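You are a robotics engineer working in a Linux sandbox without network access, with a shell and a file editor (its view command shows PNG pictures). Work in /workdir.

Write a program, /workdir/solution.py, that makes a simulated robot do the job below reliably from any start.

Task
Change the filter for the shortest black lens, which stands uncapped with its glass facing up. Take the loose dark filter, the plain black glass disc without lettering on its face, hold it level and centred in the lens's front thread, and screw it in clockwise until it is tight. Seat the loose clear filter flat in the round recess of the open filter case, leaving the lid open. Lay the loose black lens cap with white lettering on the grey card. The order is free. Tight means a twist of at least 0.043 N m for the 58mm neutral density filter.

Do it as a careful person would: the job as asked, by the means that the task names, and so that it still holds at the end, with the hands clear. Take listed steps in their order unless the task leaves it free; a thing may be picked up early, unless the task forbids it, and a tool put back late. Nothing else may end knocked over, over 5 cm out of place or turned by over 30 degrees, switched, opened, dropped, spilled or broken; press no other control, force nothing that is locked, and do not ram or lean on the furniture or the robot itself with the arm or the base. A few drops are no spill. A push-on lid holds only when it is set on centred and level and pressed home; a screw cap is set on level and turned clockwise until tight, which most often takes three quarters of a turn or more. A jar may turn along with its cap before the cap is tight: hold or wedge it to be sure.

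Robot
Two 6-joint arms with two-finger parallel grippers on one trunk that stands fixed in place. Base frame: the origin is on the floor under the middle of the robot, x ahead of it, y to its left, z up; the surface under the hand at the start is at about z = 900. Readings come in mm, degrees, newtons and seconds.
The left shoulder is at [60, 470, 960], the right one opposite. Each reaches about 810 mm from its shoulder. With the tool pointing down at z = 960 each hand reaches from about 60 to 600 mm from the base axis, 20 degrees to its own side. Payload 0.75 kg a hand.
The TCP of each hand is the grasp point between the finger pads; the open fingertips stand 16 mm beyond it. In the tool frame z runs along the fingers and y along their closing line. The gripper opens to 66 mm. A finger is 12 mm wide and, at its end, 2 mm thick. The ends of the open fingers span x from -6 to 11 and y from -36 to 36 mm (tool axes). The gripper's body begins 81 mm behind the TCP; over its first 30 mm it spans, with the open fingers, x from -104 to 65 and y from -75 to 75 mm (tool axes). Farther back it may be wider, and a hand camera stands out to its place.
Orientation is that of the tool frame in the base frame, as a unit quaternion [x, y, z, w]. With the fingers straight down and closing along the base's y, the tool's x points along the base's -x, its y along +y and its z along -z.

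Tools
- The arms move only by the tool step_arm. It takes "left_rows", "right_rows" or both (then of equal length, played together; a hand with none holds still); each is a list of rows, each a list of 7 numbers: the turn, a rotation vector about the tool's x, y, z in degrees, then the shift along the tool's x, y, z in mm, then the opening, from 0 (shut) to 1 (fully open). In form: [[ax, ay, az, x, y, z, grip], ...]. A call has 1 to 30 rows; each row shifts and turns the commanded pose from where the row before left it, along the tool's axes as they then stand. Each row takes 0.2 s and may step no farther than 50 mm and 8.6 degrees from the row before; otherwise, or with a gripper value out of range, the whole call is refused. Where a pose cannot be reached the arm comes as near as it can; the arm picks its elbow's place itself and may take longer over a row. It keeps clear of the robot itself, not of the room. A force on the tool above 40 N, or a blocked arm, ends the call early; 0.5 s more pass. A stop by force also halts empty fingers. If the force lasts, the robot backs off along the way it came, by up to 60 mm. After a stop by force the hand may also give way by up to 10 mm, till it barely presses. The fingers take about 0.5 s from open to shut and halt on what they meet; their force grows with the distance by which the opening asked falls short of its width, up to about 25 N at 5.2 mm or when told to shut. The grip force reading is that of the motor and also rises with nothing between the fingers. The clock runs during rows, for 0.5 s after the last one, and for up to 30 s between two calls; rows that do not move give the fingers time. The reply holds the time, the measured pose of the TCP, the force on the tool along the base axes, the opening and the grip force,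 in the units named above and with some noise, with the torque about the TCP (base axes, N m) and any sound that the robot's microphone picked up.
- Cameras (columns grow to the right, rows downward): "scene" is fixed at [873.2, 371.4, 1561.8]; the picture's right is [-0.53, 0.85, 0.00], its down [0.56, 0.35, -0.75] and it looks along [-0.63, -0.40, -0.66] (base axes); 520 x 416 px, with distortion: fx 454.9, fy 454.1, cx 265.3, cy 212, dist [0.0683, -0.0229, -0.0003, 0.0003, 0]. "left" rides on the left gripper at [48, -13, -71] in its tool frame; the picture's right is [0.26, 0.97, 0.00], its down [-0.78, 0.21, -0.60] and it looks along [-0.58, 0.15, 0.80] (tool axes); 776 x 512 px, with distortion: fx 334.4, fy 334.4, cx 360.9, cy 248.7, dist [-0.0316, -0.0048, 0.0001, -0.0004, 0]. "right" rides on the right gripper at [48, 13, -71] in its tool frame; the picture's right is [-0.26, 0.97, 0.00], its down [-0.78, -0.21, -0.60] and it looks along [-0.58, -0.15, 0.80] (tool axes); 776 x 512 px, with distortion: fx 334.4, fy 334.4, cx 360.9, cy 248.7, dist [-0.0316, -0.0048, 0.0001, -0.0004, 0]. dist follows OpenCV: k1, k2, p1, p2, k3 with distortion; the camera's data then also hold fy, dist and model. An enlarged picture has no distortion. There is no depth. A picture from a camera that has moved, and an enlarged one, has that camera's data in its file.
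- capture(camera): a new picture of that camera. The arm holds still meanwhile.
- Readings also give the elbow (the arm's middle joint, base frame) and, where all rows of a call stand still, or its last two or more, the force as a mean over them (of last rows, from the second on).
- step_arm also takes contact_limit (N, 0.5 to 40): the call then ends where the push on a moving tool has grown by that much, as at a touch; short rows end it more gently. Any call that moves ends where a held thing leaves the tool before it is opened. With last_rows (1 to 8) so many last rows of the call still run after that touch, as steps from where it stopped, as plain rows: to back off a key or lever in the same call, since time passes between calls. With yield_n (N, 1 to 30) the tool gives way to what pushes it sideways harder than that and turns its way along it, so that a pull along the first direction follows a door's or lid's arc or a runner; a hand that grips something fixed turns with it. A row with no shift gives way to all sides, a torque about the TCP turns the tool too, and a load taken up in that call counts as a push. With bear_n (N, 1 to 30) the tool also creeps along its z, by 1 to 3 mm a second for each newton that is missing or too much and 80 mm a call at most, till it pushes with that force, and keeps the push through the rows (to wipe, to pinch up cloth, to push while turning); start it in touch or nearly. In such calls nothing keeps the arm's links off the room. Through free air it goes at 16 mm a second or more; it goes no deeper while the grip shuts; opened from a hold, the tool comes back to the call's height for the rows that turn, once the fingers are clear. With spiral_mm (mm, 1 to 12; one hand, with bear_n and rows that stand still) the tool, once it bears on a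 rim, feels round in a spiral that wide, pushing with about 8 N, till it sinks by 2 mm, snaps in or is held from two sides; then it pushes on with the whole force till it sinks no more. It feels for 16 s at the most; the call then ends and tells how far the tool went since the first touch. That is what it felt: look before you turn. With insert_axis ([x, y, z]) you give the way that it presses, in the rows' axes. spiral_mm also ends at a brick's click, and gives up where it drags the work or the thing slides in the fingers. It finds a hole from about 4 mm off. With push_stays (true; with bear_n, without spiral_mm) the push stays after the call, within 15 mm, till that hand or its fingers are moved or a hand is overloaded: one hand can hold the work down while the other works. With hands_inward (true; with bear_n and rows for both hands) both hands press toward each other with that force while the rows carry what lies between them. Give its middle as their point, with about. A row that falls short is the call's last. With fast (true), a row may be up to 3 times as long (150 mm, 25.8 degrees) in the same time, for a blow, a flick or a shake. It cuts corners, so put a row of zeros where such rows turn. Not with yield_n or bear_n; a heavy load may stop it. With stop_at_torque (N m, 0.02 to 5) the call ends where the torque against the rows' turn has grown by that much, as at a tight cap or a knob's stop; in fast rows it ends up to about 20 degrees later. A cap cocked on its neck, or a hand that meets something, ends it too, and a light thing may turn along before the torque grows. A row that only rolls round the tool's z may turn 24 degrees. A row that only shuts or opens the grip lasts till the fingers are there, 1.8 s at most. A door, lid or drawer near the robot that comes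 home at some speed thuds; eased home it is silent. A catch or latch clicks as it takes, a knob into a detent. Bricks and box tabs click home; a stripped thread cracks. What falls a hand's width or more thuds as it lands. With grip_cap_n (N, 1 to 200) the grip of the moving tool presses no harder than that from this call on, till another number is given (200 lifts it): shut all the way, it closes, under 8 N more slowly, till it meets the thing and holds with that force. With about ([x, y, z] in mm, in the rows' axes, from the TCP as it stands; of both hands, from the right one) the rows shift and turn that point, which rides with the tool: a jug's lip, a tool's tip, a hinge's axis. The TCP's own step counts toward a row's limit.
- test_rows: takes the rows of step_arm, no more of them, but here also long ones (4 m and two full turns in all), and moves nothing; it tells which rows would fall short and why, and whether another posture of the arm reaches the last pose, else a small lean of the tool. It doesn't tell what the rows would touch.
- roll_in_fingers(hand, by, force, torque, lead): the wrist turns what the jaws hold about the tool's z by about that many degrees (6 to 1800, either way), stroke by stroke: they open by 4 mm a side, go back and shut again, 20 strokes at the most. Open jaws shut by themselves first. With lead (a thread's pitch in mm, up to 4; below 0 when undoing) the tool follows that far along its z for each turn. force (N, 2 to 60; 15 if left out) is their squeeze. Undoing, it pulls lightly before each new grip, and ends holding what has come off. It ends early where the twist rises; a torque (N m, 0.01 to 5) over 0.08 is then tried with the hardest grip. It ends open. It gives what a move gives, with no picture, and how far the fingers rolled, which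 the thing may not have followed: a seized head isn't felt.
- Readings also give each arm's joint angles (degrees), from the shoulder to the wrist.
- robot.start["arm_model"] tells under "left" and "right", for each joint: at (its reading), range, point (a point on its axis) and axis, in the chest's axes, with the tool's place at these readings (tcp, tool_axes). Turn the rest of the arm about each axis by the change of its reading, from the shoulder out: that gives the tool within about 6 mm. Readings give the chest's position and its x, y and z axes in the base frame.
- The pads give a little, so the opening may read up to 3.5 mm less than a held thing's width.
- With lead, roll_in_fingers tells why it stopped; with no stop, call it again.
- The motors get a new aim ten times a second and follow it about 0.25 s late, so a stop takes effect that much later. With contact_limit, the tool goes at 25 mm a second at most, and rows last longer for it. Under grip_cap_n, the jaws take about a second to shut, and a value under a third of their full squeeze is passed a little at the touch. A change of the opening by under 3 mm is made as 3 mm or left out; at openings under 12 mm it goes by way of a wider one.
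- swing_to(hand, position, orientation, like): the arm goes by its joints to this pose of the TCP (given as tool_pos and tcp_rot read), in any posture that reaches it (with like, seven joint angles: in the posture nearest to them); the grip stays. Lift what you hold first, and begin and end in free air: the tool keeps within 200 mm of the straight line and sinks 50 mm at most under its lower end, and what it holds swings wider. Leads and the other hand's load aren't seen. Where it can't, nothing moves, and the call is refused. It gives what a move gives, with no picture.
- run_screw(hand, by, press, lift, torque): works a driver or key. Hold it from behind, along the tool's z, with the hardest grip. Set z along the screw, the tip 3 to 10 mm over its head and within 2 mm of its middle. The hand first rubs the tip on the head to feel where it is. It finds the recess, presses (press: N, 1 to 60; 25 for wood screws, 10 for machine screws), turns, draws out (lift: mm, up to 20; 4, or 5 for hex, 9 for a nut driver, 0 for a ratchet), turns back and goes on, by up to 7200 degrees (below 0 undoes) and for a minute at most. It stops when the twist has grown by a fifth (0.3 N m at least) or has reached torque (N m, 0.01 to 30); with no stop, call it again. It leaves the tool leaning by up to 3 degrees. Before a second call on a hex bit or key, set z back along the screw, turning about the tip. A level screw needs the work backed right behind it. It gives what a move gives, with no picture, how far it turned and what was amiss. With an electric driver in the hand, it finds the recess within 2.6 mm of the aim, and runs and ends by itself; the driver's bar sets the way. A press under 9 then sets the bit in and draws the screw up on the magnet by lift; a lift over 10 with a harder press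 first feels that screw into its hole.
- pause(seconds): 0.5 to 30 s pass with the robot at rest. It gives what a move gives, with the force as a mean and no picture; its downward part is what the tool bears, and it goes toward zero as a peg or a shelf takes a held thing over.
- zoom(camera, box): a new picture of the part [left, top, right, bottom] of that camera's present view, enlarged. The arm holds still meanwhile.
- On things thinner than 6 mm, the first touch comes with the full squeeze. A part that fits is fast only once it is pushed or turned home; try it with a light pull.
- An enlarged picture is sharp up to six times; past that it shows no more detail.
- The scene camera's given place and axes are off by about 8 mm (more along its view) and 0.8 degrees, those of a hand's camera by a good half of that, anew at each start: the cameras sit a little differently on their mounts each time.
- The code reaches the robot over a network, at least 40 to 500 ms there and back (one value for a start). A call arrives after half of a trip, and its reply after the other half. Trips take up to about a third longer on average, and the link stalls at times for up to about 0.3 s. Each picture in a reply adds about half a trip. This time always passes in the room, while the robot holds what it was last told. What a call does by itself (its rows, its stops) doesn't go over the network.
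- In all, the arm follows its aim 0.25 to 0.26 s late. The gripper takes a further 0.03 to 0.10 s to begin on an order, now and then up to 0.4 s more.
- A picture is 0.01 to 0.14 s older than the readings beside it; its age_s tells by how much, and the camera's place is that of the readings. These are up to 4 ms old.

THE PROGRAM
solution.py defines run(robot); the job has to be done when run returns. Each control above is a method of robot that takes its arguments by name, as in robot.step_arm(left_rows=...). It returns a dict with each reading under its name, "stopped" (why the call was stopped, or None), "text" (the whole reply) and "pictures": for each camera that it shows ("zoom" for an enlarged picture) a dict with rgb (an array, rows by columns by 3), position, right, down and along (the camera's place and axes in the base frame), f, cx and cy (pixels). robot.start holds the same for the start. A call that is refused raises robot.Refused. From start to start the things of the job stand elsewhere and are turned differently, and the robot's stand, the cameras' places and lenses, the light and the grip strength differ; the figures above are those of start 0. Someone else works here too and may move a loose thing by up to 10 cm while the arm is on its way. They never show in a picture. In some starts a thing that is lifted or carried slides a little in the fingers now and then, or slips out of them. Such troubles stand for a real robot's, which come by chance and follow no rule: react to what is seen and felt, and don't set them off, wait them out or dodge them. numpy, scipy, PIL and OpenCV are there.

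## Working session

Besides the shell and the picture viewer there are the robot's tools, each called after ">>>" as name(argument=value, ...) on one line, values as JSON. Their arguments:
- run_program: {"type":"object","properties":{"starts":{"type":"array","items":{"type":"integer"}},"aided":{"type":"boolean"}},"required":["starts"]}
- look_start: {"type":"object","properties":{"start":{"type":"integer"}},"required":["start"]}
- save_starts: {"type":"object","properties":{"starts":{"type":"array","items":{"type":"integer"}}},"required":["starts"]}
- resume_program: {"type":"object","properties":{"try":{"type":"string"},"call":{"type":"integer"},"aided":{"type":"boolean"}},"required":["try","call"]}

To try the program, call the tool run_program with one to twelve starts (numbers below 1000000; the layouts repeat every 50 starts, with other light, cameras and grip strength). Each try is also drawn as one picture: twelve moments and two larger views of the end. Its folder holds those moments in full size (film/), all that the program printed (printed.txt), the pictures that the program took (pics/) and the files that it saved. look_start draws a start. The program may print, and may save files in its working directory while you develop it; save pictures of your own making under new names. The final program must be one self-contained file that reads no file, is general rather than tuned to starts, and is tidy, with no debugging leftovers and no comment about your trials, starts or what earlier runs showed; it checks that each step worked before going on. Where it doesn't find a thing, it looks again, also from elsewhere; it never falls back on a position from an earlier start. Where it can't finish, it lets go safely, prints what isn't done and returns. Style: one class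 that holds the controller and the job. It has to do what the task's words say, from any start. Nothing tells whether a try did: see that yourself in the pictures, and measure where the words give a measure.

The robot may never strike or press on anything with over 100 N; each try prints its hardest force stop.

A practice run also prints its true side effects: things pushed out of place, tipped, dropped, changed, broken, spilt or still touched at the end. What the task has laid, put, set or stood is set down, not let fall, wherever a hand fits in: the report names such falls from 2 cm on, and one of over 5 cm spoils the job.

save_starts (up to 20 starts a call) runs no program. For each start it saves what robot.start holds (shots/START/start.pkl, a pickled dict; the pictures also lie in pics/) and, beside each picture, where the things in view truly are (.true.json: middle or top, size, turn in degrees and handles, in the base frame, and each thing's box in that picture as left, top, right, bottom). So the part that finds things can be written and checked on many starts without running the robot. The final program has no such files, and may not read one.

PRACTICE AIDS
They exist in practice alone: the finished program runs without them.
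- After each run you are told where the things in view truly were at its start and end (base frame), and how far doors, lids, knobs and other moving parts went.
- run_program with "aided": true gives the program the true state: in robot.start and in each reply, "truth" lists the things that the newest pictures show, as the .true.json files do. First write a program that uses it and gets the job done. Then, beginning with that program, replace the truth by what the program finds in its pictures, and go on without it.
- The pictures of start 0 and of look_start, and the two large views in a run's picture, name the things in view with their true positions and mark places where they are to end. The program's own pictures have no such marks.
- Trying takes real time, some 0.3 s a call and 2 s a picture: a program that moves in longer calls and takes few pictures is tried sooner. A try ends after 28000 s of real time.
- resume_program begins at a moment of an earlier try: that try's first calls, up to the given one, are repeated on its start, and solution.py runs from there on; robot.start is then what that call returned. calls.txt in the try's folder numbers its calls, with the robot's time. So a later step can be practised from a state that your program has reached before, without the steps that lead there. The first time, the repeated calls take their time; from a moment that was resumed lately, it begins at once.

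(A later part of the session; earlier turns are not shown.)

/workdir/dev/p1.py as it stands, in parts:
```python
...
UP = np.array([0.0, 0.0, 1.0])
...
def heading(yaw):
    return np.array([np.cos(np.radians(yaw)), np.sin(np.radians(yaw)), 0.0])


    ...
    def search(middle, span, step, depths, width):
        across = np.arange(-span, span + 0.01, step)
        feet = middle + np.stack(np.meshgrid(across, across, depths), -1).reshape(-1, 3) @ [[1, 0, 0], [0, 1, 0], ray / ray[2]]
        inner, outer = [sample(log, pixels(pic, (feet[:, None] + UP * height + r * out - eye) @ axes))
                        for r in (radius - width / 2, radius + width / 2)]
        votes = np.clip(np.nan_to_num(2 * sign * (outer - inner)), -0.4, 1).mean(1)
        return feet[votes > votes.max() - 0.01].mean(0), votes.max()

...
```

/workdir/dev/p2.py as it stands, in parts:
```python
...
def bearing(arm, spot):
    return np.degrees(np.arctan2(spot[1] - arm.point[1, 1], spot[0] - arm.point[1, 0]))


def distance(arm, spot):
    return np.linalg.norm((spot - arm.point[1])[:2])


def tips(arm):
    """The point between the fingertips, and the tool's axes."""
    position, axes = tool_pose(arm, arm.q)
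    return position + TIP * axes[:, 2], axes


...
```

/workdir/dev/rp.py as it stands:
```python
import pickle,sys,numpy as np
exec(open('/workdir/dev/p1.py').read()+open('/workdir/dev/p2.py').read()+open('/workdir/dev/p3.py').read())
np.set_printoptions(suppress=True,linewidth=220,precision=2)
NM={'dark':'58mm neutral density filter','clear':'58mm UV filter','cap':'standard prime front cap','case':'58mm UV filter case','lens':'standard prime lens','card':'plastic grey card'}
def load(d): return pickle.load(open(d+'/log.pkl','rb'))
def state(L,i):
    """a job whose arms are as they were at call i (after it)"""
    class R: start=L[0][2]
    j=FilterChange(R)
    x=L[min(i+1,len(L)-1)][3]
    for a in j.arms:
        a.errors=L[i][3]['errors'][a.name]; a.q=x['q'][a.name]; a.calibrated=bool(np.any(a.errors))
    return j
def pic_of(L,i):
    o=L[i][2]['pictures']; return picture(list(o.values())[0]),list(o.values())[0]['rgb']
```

```bash
cd /workdir; cat > dev/k1.py <<'E'
import pickle,glob,numpy as np,sys
np.set_printoptions(suppress=True,linewidth=200,precision=2)
R=[]
for d in sorted(glob.glob('runs/03[0-9]_start*')):
    L=pickle.load(open(d+'/log.pkl','rb'))
    for i,e in enumerate(L[1:],1):
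        n,k,o,m=e
        if isinstance(k,dict) and 'grip_cap_n' in k:
            a='left' if 'left_rows' in k else 'right'; p=L[i-1][2]; pp=L[i-2][2]
            if a+'_tool_pos' not in p: continue
            pos=np.array(o[a+'_tool_pos']); dp=pos-p[a+'_tool_pos']
            r=np.hypot(pos[0]-60,pos[1]-(470 if a=='left' else -470))
            dq=np.array(o[a+'_joint angles'])-p[a+'_joint angles']
            prev=np.array(p[a+'_tool_pos'])-pp.get(a+'_tool_pos',[np.nan]*3)
            R.append((d[5:],i,a,L[i-2][0][:4],r,pos[2],dp,dq[[1,3]],prev[2],p[a+'_wrist_force'],m['trim'][a][:,1:3].ravel(),o['time_s']-p['time_s']))
pickle.dump(R,open('v/k1.pkl','wb'))
dz=np.array([r[6][2] for r in R]); print(len(R),np.percentile(dz,[0,1,5,25,50,75,95,99,100]))
for r in R:
    if abs(r[6][2])>0.85: print(*[('%.1f'%x if isinstance(x,float) else x) for x in r])
E
python3 dev/k1.py
```

```text
374 [-0.5  -0.1   0.    0.1   0.2   0.3   0.7   1.49  2.6 ]
031_start8 312 right swin 522.3 981.1 [-0.2  0.4  0.9] [ 0.  -0.1] 1.2 [2.5, 3.1, -0.9] [-0.13 -0.11 -0.1  -0.26] 2.5
033_start17 246 right swin 523.5 920.2 [-0.1  0.1  0.9] [-0.1 -0.2] 0.1 [-4.3, -4.2, -3.0] [ 0.03 -0.04  0.1  -0.22] 2.5
035_start22 265 right swin 522.6 920.0 [-0.3 -0.2  0.9] [ 0.  -0.1] 0.0 [-2.2, -1.3, -2.2] [-0.07  0.19  0.18 -0.1 ] 2.3
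035_start24 301 right step 519.4 984.2 [-0.3 -0.2  2.4] [ 0.1 -0.5] 0.2 [-6.9, -10.6, -6.9] [ 0.09  0.    0.06 -0.22] 2.6
036_start30 314 right step 525.9 984.6 [ 0.1 -1.1  1.3] [ 0.1 -0.2] -0.9 [2.5, 3.0, -1.2] [ 0.15  0.03  0.01 -0.13] 2.4
037_start38 268 right swin 545.5 982.9 [-0.1  0.3  2. ] [ 0.  -0.3] 0.5 [-3.6, -3.9, -3.4] [-0.1   0.17 -0.16 -0.01] 2.2
037_start38 297 right swin 543.5 983.1 [-0.6 -0.5  2.6] [ 0.  -0.6] -0.5 [-1.5, -2.7, -3.4] [-0.02  0.12 -0.13 -0.08] 2.2
037_start42 183 left swin 509.3 921.6 [ 0.  -0.1  1.3] [ 0.  -0.2] -0.4 [8.1, -10.0, 1.4] [-0.06  0.15 -0.03 -0.1 ] 2.2
037_start45 265 right step 512.3 983.5 [ 1.1 -0.5  2.1] [-0.1 -0.3] 0.2 [7.0, 8.8, 1.6] [-0.01  0.04 -0.16 -0.23] 4.4
037_start45 293 right swin 520.8 981.1 [-0.1 -0.4  1.1] [ 0.  -0.3] -0.1 [-2.6, -4.2, -3.8] [ 0.02  0.19 -0.02 -0.29] 2.8
```

```bash
cd /workdir; cat > solution.py <<'E'
def run(robot):
    print(robot.start['right_tool_pos'], robot.start['right_joint angles'])
    for k in range(3):
        o=robot.pause(seconds=0.6); print('pause',o['time_s'],o['right_tool_pos'],o['right_joint angles'],o['right_wrist_force'])
    for k in range(6):
        o=robot.step_arm(right_rows=[[0,0,0,0,0,0,1.0]]*2); print('rows',o['time_s'],o['right_tool_pos'],o['right_joint angles'],o['right_wrist_force'])
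    o=robot.step_arm(right_rows=[[0,0,0,0,0,0,0.0]]*7,grip_cap_n=22); print('shut',o['time_s'],o['right_tool_pos'],o['right_joint angles'],o['right_finger_gap'])
E
sed -n 262,267p runs/037_start45/calls.txt | cut -c1-200; sed -n 295,299p runs/037_start38/calls.txt | cut -c1-200
```

```text
262 587.7 s zoom
263 591.1 s step_arm
264 592.3 s swing_to
265 596.7 s step_arm
266 598.9 s step_arm
267 600.1 s swing_to
295 448.7 s swing_to
296 449.6 s swing_to
297 451.8 s step_arm
298 452.6 s swing_to
299 459.0 s step_arm
```

>>> resume_program(try="runs/037_start45", call=264, aided=true)

```text
start 45: the program ran to its end; ended at 610 s after 10 calls; force stops 0; side effects: none; picture: runs/038_start45/film.png
truly, at the start (base frame, mm): standard prime lens middle [380.0, -70.0, 936.0], turned -90.0 degrees; 58mm UV filter middle [377.0, 159.0, 903.0], turned -52.0 degrees; 58mm UV filter case top [495.0, 265.0, 903.0], turned -6.0 degrees; standard prime front cap middle [380.0, -157.0, 904.0], turned -82.0 degrees; plastic grey card middle [532.0, 96.0, 901.0], turned -2.0 degrees; standard lens focus ring middle [380.0, -70.0, 949.0], turned to 0.0 degrees (shut 0.0, open 110.0); standard prime rear cap middle [380.0, -70.0, 907.0], turned -90.0 degrees; 58mm neutral density filter middle [450.0, -170.0, 903.0], turned -90.0 degrees; 58mm UV filter case lid middle [486.0, 187.0, 905.0], turned to 175.0 degrees (shut 0.0, open 175.0); 58mm UV filter case middle [495.0, 265.0, 904.0], turned -6.0 degrees; 58mm neutral density filter case lid middle [650.0, -177.0, 922.0], turned to -0.0 degrees (shut 0.0, open 175.0); 58mm neutral density filter case middle [652.0, -176.0, 913.0], turned -71.0 degrees
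truly, at the end (base frame, mm): standard prime lens middle [379.0, -71.0, 936.0], turned -92.0 degrees; 58mm UV filter middle [495.0, 265.0, 907.0], turned -47.0 degrees; 58mm UV filter case top [495.0, 265.0, 903.0], turned -6.0 degrees; standard prime front cap middle [531.0, 96.0, 906.0], turned 3.0 degrees; plastic grey card middle [532.0, 96.0, 901.0], turned -2.0 degrees; 58mm neutral density filter middle [379.0, -71.0, 965.0], turned 86.0 degrees; standard lens focus ring middle [379.0, -71.0, 949.0], turned to 0.0 degrees (shut 0.0, open 110.0); standard prime rear cap middle [379.0, -71.0, 907.0], turned -92.0 degrees; 58mm UV filter case lid middle [486.0, 187.0, 905.0], turned to 175.0 degrees (shut 0.0, open 175.0); 58mm neutral density filter case lid middle [650.0, -177.0, 922.0], turned to -0.0 degrees (shut 0.0, open 175.0); 58mm neutral density filter case middle [652.0, -176.0, 913.0], turned -71.0 degrees; 77mm polarizing filter case lid middle [711.0, -155.0, 923.0], turned to -0.0 degrees (shut 0.0, open 175.0); 77mm polarizer ring middle [711.0, -155.0, 920.0], turned to -0.0 degrees (shut 0.0, open 360.0); 77mm polarizing filter middle [712.0, -155.0, 916.0], turned -56.0 degrees; 77mm polarizing filter case middle [713.0, -155.0, 914.0], turned -71.0 degrees; 58mm UV filter case middle [495.0, 265.0, 904.0], turned -6.0 degrees
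truly, parts that move: standard lens focus ring turns from 0 (shut) to 110 (open) degrees: 0 at the start, 0 to 0 on the way, 0 at the end; 58mm UV filter case lid turns from 0 (shut) to 175 (open) degrees: 175 at the start, 175 to 175 on the way, 175 at the end; 58mm neutral density filter case lid turns from 0 (shut) to 175 (open) degrees: -0 at the start, -0 to -0 on the way, -0 at the end; 58mm polarizing filter case lid turns from 0 (shut) to 175 (open) degrees: -0 at the start, -0 to -0 on the way, -0 at the end; 58mm polarizer ring turns from 0 (shut) to 360 (open) degrees: 0 at the start, 0 to 0 on the way, 0 at the end; 82mm UV filter case lid turns from 0 (shut) to 175 (open) degrees: -0 at the start, -0 to -0 on the way, -0 at the end; 77mm polarizing filter case lid turns from 0 (shut) to 175 (open) degrees: -0 at the start, -0 to -0 on the way, -0 at the end; 77mm polarizer ring turns from 0 (shut) to 360 (open) degrees: -0 at the start, -0 to -0 on the way, -0 at the end
[381.2, -71.1, 981.4] [52.1, 32.9, 0.0, 56.8, -2.5, 90.5, -165.1]
pause 593.9 [381.2, -71.2, 981.5] [52.1, 32.9, 0.0, 56.9, -2.5, 90.5, -165.1] [5.9, 6.6, 1.8]
pause 595.4 [381.2, -71.2, 981.5] [52.1, 32.9, 0.0, 56.9, -2.5, 90.5, -165.1] [5.7, 7.4, 2.0]
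pause 597.0 [381.2, -71.2, 981.6] [52.1, 32.8, 0.0, 56.9, -2.5, 90.5, -165.1] [5.4, 6.7, 1.3]
rows 598.4 [381.2, -71.2, 981.7] [52.1, 32.8, 0.0, 56.9, -2.5, 90.5, -165.1] [5.3, 6.2, 2.4]
rows 599.9 [381.2, -71.2, 981.7] [52.1, 32.8, 0.0, 56.9, -2.5, 90.4, -165.1] [3.8, 5.6, 1.9]
rows 601.3 [381.2, -71.2, 981.8] [52.1, 32.8, 0.0, 56.9, -2.5, 90.4, -165.1] [4.0, 5.8, 0.5]
rows 602.7 [381.2, -71.2, 981.9] [52.1, 32.8, 0.0, 56.9, -2.5, 90.4, -165.1] [4.1, 5.7, 0.0]
rows 604.1 [381.2, -71.2, 982.1] [52.1, 32.8, 0.0, 56.9, -2.5, 90.4, -165.1] [4.2, 3.4, 1.0]
rows 605.5 [381.2, -71.3, 983.1] [52.1, 32.8, 0.0, 56.7, -2.5, 90.7, -165.1] [-7.6, -10.6, -5.7]
shut 609.9 [380.8, -71.7, 984.4] [52.1, 32.8, 0.0, 56.5, -2.6, 91.0, -165.1] 0.0
```

>>> resume_program(try="runs/037_start38", call=296, aided=true)

```text
start 38: the program ran to its end; ended at 461 s after 10 calls; force stops 0; side effects: filter nd58 is still touched; picture: runs/039_start38/film.png
truly, at the start (base frame, mm): standard prime lens middle [430.0, -70.0, 936.0], turned -90.0 degrees; 58mm UV filter middle [423.0, 136.0, 903.0], turned -156.0 degrees; 58mm UV filter case top [550.0, 263.0, 903.0], turned 24.0 degrees; standard prime front cap middle [325.0, -76.0, 904.0], turned 136.0 degrees; plastic grey card middle [619.0, 119.0, 901.0], turned -137.0 degrees; standard lens focus ring middle [430.0, -70.0, 949.0], turned to 0.0 degrees (shut 0.0, open 110.0); standard prime rear cap middle [430.0, -70.0, 907.0], turned -90.0 degrees; 58mm neutral density filter middle [500.0, -170.0, 903.0], turned -90.0 degrees; 58mm UV filter case middle [550.0, 263.0, 904.0], turned 24.0 degrees; 58mm UV filter case lid middle [582.0, 191.0, 905.0], turned to 175.0 degrees (shut 0.0, open 175.0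)
truly, at the end (base frame, mm): standard prime lens middle [429.0, -72.0, 937.0], turned -93.0 degrees; 58mm UV filter middle [551.0, 264.0, 907.0], turned -91.0 degrees; 58mm UV filter case top [551.0, 263.0, 903.0], turned 24.0 degrees; standard prime front cap middle [619.0, 121.0, 906.0], turned 153.0 degrees; plastic grey card middle [619.0, 119.0, 901.0], turned -137.0 degrees; 58mm neutral density filter middle [429.0, -72.0, 967.0], turned 51.0 degrees; standard lens focus ring middle [429.0, -72.0, 950.0], turned to 0.0 degrees (shut 0.0, open 110.0); standard prime rear cap middle [429.0, -72.0, 908.0], turned -93.0 degrees; 58mm neutral density filter case lid middle [700.0, -177.0, 922.0], turned to -0.0 degrees (shut 0.0, open 175.0); 58mm UV filter case lid middle [583.0, 191.0, 905.0], turned to 175.0 degrees (shut 0.0, open 175.0); 77mm polarizing filter case lid middle [761.0, -155.0, 923.0], turned to -0.0 degrees (shut 0.0, open 175.0); 77mm polarizing filter case middle [763.0, -155.0, 914.0], turned -71.0 degrees; 58mm UV filter case middle [551.0, 263.0, 904.0], turned 24.0 degrees; 58mm polarizer ring middle [807.0, 87.0, 923.0], turned to 0.0 degrees (shut 0.0, open 360.0); 58mm polarizing filter case lid middle [807.0, 88.0, 926.0], turned to -0.0 degrees (shut 0.0, open 175.0); 77mm UV filter case lid middle [830.0, -153.0, 912.0], turned to -0.0 degrees (shut 0.0, open 175.0)
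truly, parts that move: standard lens focus ring turns from 0 (shut) to 110 (open) degrees: 0 at the start, 0 to 0 on the way, 0 at the end; 58mm UV filter case lid turns from 0 (shut) to 175 (open) degrees: 175 at the start, 175 to 175 on the way, 175 at the end; 58mm polarizing filter case lid turns from 0 (shut) to 175 (open) degrees: -0 at the start, -0 to -0 on the way, -0 at the end; 58mm polarizer ring turns from 0 (shut) to 360 (open) degrees: 0 at the start, 0 to 0 on the way, 0 at the end; 58mm neutral density filter case lid turns from 0 (shut) to 175 (open) degrees: -0 at the start, -0 to -0 on the way, -0 at the end; 82mm UV filter case lid turns from 0 (shut) to 175 (open) degrees: -0 at the start, -0 to -0 on the way, -0 at the end; 77mm polarizing filter case lid turns from 0 (shut) to 175 (open) degrees: -0 at the start, -0 to -0 on the way, -0 at the end; 77mm polarizer ring turns from 0 (shut) to 360 (open) degrees: -0 at the start, -0 to -0 on the way, -0 at the end
[429.1, -69.9, 980.3] [47.2, 41.2, 0.0, 42.3, 0.2, 95.3, -165.0]
pause 450.8 [429.0, -70.0, 980.5] [47.2, 41.2, 0.0, 42.3, 0.2, 95.4, -165.0] [-3.4, -1.9, -4.5]
pause 451.9 [429.0, -69.9, 980.7] [47.2, 41.2, 0.0, 42.3, 0.2, 95.4, -165.0] [-1.5, -2.5, -3.1]
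pause 453.1 [429.2, -70.1, 980.9] [47.2, 41.2, 0.0, 42.3, 0.2, 95.4, -165.0] [-0.8, -1.1, -3.0]
rows 454.1 [429.2, -70.1, 981.1] [47.2, 41.2, 0.0, 42.2, 0.2, 95.4, -165.0] [-1.7, -1.5, -2.7]
rows 455.1 [429.2, -70.1, 981.2] [47.2, 41.2, 0.0, 42.2, 0.2, 95.4, -165.0] [-0.8, -0.4, -3.2]
rows 456.1 [429.2, -70.1, 981.4] [47.2, 41.2, 0.0, 42.2, 0.3, 95.5, -165.0] [0.1, -0.1, -1.9]
rows 457.1 [429.0, -70.0, 981.4] [47.2, 41.2, 0.0, 42.2, 0.3, 95.5, -165.0] [0.3, 0.1, -2.4]
rows 458.0 [429.0, -70.0, 981.5] [47.2, 41.2, 0.0, 42.2, 0.3, 95.5, -165.0] [-0.9, -0.1, -1.3]
rows 459.2 [429.0, -70.0, 981.6] [47.2, 41.2, 0.0, 42.2, 0.3, 95.5, -165.0] [-0.2, 0.2, -2.3]
shut 461.4 [428.6, -70.5, 983.1] [47.2, 41.2, 0.0, 41.9, 0.2, 95.9, -165.0] 58.9
```

```bash
cd /workdir
cat > dev/k2.py <<'E'
import pickle,glob,numpy as np,sys
np.set_printoptions(suppress=True,linewidth=200,precision=3)
R=[]
for d in sorted(glob.glob('runs/%s_start*'%sys.argv[1])):
    L=pickle.load(open(d+'/log.pkl','rb'))
    for i,e in enumerate(L[1:-1],1):
        n,k,o,m=e
        if n=='step_arm' and L[i-1][0]=='swing_to':
            a='left' if 'left_rows' in k else 'right'; rows=np.array(k[a+'_rows'])
            if np.abs(rows[:,:6]).max()>0 or (rows[0,6]!=0 and not ('set_down' in m['tag'] or 'set_in_case' in m['tag'])): continue
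            pos=np.array(o[a+'_tool_pos']); r=np.hypot(pos[0]-60,pos[1]-(470 if a=='left' else -470))
            dq=(L[i+1][3]['q'][a]-m['q'][a])
            R.append([r,pos[2],rows[0,6],pos[2]-L[i-1][2][a+'_tool_pos'][2],*dq,*(m['aim'][a]-m['q'][a] if m['aim'][a] is not None else [np.nan]*6)])
R=np.array(R); S=R[R[:,2]==0]
for lo,hi in ((0,420),(420,480),(480,515),(515,540),(540,700)):
    s=S[(S[:,0]>=lo)&(S[:,0]<hi)]
    if len(s): print(lo,hi,len(s),'dz',np.percentile(s[:,3],[0,5,50,95,100]).round(1),'sh',np.percentile(s[:,5],[0,5,50,95,100]),'el',np.percentile(s[:,6],[0,5,50,95,100]),'lead',np.nanmedian(s[:,11:13],0))
E
python3 dev/k2.py '03[0-7]'
```

```text
0 420 70 dz [-0.1 -0.1  0.1  0.4  0.5] sh [-0.058 -0.04  -0.013  0.012  0.044] el [-0.128 -0.068 -0.012  0.046  0.072] lead [-0.975 -0.354]
420 480 117 dz [-0.1  0.   0.2  0.6  0.8] sh [-0.067 -0.057 -0.009  0.019  0.036] el [-0.189 -0.1   -0.033  0.043  0.095] lead [-1.291 -0.381]
480 515 58 dz [-0.2 -0.1  0.2  0.6  2.1] sh [-0.077 -0.053 -0.012  0.009  0.043] el [-0.271 -0.122 -0.012  0.077  0.145] lead [-1.409 -0.393]
515 540 100 dz [-0.5 -0.   0.2  0.9  2.4] sh [-0.073 -0.048 -0.019  0.019  0.046] el [-0.522 -0.157 -0.004  0.074  0.184] lead [-1.465 -0.396]
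540 700 29 dz [0.  0.  0.2 1.5 2.6] sh [-0.162 -0.074 -0.024  0.01   0.069] el [-0.627 -0.238 -0.015  0.123  0.315] lead [-1.59  -0.382]
```

```bash
cd /workdir; cat > dev/c1.py <<'E'
import pickle,glob,numpy as np,re,sys
R=[]
for d in sorted(glob.glob('runs/%s_start*'%sys.argv[1])):
    if d[5:8]=='034' and d.endswith('19'): continue
    try: L=pickle.load(open(d+'/log.pkl','rb'))
    except Exception: continue
    for l in open(d+'/trace.txt'):
        if 'inspect_case' in l and '->' in l:
            o=[np.array(x.split(),float) for x in re.findall(r'\[([^\]]*)\]',l.split('->')[1])]
            if not o: continue
            i=int(l.split()[0]); t=L[i][3]['truth']['clear']; c=L[i][3]['truth']['case']
            R.append((max(np.linalg.norm(x) for x in o),np.linalg.norm(np.mean(o,0)),d[5:],i,t['tilt'],t['foot_top_z'],np.mean(o,0).round(1)))
for r in sorted(R,key=lambda r:r[1]):
    if 0.45<r[1]<2: print('%.2f %.2f'%r[:2],*r[2:])
print(len(R),sum(r[1]<=0.45 for r in R),[r for r in R if r[1]<=0.45 and r[4]>0])
E
python3 dev/c1.py '03[0-7]'
```

```text
0.64 0.49 036_start33 208 0 [903.0, 910.0] [0.4 0.4 0. ]
0.64 0.49 037_start38 195 0 [903.0, 910.0] [0.4 0.4 0. ]
0.51 0.50 037_start39 171 0 [903.0, 910.0] [ 0.5 -0.   0. ]
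0.54 0.50 037_start42 207 0 [903.0, 910.0] [ 0.5 -0.   0. ]
0.60 0.52 031_start8 229 0 [903.0, 910.0] [ 0.5 -0.2  0. ]
0.58 0.52 036_start15 233 0 [903.0, 910.0] [ 0.5 -0.2  0. ]
0.64 0.56 036_start14 204 0 [903.0, 910.0] [ 0.5 -0.2  0. ]
0.67 0.58 036_start30 255 0 [903.0, 910.0] [-0.3  0.5  0. ]
0.78 0.61 031_start47 160 0 [903.0, 910.0] [0.5 0.4 0. ]
0.73 0.62 035_start22 236 0 [903.0, 910.0] [-0.2 -0.6  0. ]
0.71 0.64 031_start3 194 0 [903.0, 910.0] [0.5 0.4 0. ]
0.71 0.65 035_start27 153 0 [903.0, 910.0] [0.6 0.4 0. ]
0.80 0.66 030_start28 221 0 [903.0, 910.0] [-0.1  0.6  0. ]
0.90 0.70 035_start26 215 0 [903.0, 910.0] [0.  0.7 0. ]
0.71 0.70 036_start17 199 0 [903.0, 910.0] [-0.   0.7  0. ]
0.78 0.72 037_start36 193 0 [903.0, 910.0] [ 0.6 -0.3  0. ]
0.80 0.73 030_start31 195 0 [903.0, 910.0] [-0.7  0.2  0. ]
0.76 0.73 036_start34 216 0 [903.0, 910.0] [ 0.7 -0.2  0. ]
0.81 0.74 030_start2 268 0 [903.0, 910.0] [ 0.7 -0.2  0. ]
0.81 0.75 031_start6 214 0 [903.0, 910.0] [ 0.4 -0.6  0. ]
0.90 0.75 037_start38 162 0 [903.0, 910.0] [ 0.  -0.8  0. ]
0.78 0.75 037_start41 222 0 [903.0, 910.0] [0.6 0.4 0. ]
0.85 0.79 031_start10 195 0 [903.0, 910.0] [0.6 0.4 0. ]
0.85 0.79 034_start18 336 1 [903.0, 911.0] [ 0.2 -0.8  0. ]
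0.82 0.82 033_start13 407 0 [903.0, 910.0] [-0.8  0.2  0. ]
0.86 0.85 037_start35 174 1 [903.0, 911.0] [0.6 0.6 0. ]
1.04 0.85 031_start10 220 0 [903.0, 910.0] [-0.3 -0.8  0. ]
0.92 0.87 035_start22 199 1 [903.0, 911.0] [0.8 0.2 0. ]
0.95 0.93 035_start29 205 1 [903.0, 911.0] [0.9 0.2 0. ]
1.00 0.96 036_start23 245 1 [903.0, 912.0] [ 1.  -0.2  0. ]
1.08 1.03 033_start13 366 1 [903.0, 911.0] [ 0.9 -0.5  0. ]
1.17 1.12 036_start30 221 1 [903.0, 911.0] [ 1.  -0.5  0. ]
1.25 1.12 037_start40 218 1 [903.0, 912.0] [ 1.  -0.5  0. ]
1.20 1.20 035_start26 190 1 [903.0, 912.0] [ 0.8 -0.9  0. ]
1.35 1.31 035_start23 259 1 [903.0, 912.0] [ 1.  -0.9  0. ]
61 25 []
```

```bash
cd /workdir; cat > dev/c2.py <<'E'
exec(open('/workdir/dev/rp.py').read())
import glob,re
R=[]
for d in sorted(glob.glob('runs/%s_start*'%sys.argv[1])):
    try: L=load(d)
    except Exception: continue
    T=open(d+'/trace.txt').read().split('\n'); rel=None
    for n,l in enumerate(T):
        if re.search(r'set_in_case .*-> *$',l.rstrip()+' ') and '!!' not in l: rel=n
        if 'inspect_case' in l and '->' in l and rel:
            o=[np.array(x.split(),float) for x in re.findall(r'\[([^\]]*)\]',l.split('->')[1])]
            if not o: break
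            i=int(T[rel].split()[0]); j=state(L,i); arm=j.arms['right' in l]; tip,A=tips(arm); o=np.mean(o,0); h=heading(bearing(arm,tip))
            g=lambda s,k: np.array(re.search(k+r' \[([^\]]*)\]',s)[1].split(),float)
            t1=g(T[rel-2],'tip'); t2=g(T[rel-1],'tip')
            R.append([o@h,o@np.cross(UP,h),o@A[:,0],o@A[:,1],np.degrees(np.arctan2(np.cross(h,-A[:,0])[2],h@-A[:,0])),(t2-t1)@h,(t2-t1)[2],distance(arm,tip)]); print(d[5:],np.array(R[-1])); break
R=np.array(R); print(R.mean(0),R.std(0))
E
python3 dev/c2.py '03[01567]'
```

```text
030_start2 [  0.74   0.04  -0.74   0.04   0.08   0.17   0.2  451.3 ]
030_start28 [ -0.41   0.52   0.4    0.52  -0.11   0.22   0.1  408.73]
030_start31 [ -0.69  -0.23   0.65  -0.23   0.17   0.78   0.9  626.47]
030_start7 [ -0.37  -0.18   0.37  -0.18   0.04  -0.14   0.3  525.89]
031_start1 [  0.25   0.05  -0.25   0.05  -0.1    0.21   0.3  413.17]
031_start10 [  0.45   0.65  -0.46   0.65   0.06   0.19   0.3  463.92]
031_start11 [  0.09   0.04  -0.09   0.04  -0.04  -0.04   0.   500.86]
031_start12 [ -0.12  -0.17   0.02  -0.2  -29.96   0.08   0.3  558.71]
031_start3 [  0.39   0.51  -0.39   0.51  -0.27   0.1    0.   393.51]
031_start4 [ -0.04   0.29   0.04   0.29  -0.     0.18   0.2  380.58]
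031_start47 [  0.15   0.59  -0.15   0.59  -0.12  -0.05   0.2  574.03]
031_start6 [  0.7   -0.28  -0.7   -0.28  -0.07  -0.09   0.2  487.48]
031_start8 [  0.51   0.13  -0.51   0.13  -0.1    0.14   0.   403.14]
031_start9 [ -0.34  -0.14   0.34  -0.13   0.22  -0.37   0.5  381.36]
035_start10 [  0.41   0.04  -0.41   0.04   0.01   0.09   0.2  462.9 ]
035_start22 [  0.66   0.57  -0.49   0.72 -14.91   0.18   0.4  540.78]
035_start23 [  1.26  -0.34  -1.13  -0.66  14.86   0.08   0.   359.02]
035_start24 [  0.12   0.18  -0.16   0.14  14.74   0.     0.1  389.94]
035_start25 [  0.05  -0.25  -0.05  -0.25  -0.08   0.02   0.2  435.28]
035_start26 [  1.1   -0.5   -1.1   -0.49  -0.15   0.     0.1  304.33]
035_start27 [  0.46   0.47  -0.56   0.33  14.84   0.1    0.1  398.25]
035_start29 [  0.71   0.6   -0.93  -0.07  44.71   0.09   0.3  455.38]
036_start13 [ -0.29   0.13   0.32  -0.03 -29.98  -0.4    0.3  372.43]
036_start14 [  0.56  -0.05  -0.53  -0.19  14.93   0.     0.4  489.26]
036_start15 [  0.5    0.15  -0.5    0.15   0.03   0.14   0.2  411.65]
036_start16 [ -0.    -0.27  -0.07  -0.26 -15.04   0.95   0.1  471.69]
036_start17 [ -0.36   0.6    0.02   0.7   29.61  -0.23   0.3  479.82]
036_start23 [  0.91   0.32  -0.96   0.08  14.73   0.09   0.   358.93]
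036_start30 [  1.12  -0.08  -1.06  -0.36  14.94   0.01   0.1  505.15]
036_start32 [ -0.11   0.01   0.11  -0.02 -14.94   0.22   0.3  317.21]
036_start33 [  0.1    0.48   0.15   0.47 -29.73   0.39   0.1  431.73]
036_start34 [  0.73  -0.01  -0.7   -0.2   14.77   0.07   0.1  432.96]
037_start35 [  0.23   0.82  -0.74   0.43  44.47   0.09   0.2  368.62]
037_start36 [  0.7   -0.13  -0.65  -0.3   14.76   0.12   0.2  461.89]
037_start37 [ -0.12  -0.1    0.16   0.01  44.65  -0.09   0.2  447.42]
037_start38 [  0.29  -0.69  -0.29  -0.69   0.11   0.35   0.1  545.24]
037_start39 [  0.49   0.11  -0.48  -0.15  29.85  -0.16   0.2  385.75]
037_start40 [  1.1   -0.19  -0.91   0.64 -44.8    0.1    0.2  446.36]
037_start41 [  0.32   0.68  -0.48   0.57  14.66  -0.31   0.6  374.46]
037_start42 [  0.48   0.14  -0.48   0.14  -0.21   0.08   0.3  518.05]
037_start43 [  0.06   0.31  -0.2    0.24  29.8    0.     0.4  500.08]
037_start44 [  0.29   0.12  -0.31   0.04  14.98   0.19   0.   326.96]
037_start45 [ -0.18   0.25   0.28   0.13 -29.87  -0.28   0.2  483.57]
037_start46 [  0.23  -0.09  -0.2   -0.15  14.88   0.03   0.1  346.63]
[  0.3    0.12  -0.31   0.06   4.01   0.07   0.22 440.7 ] [ 0.45  0.34  0.44  0.35 19.42  0.24  0.17 71.77]
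```

```bash
cd /workdir && wc -l dev/p1.py dev/p2.py dev/p3.py && cat dev/mk.sh
```

```text
  432 dev/p1.py
  188 dev/p2.py
  650 dev/p3.py
 1270 total
cd /workdir/dev; cat p1.py p2.py p3.py "$@" > ../solution.py; python3 -c "import ast;ast.parse(open('/workdir/solution.py').read())"
```

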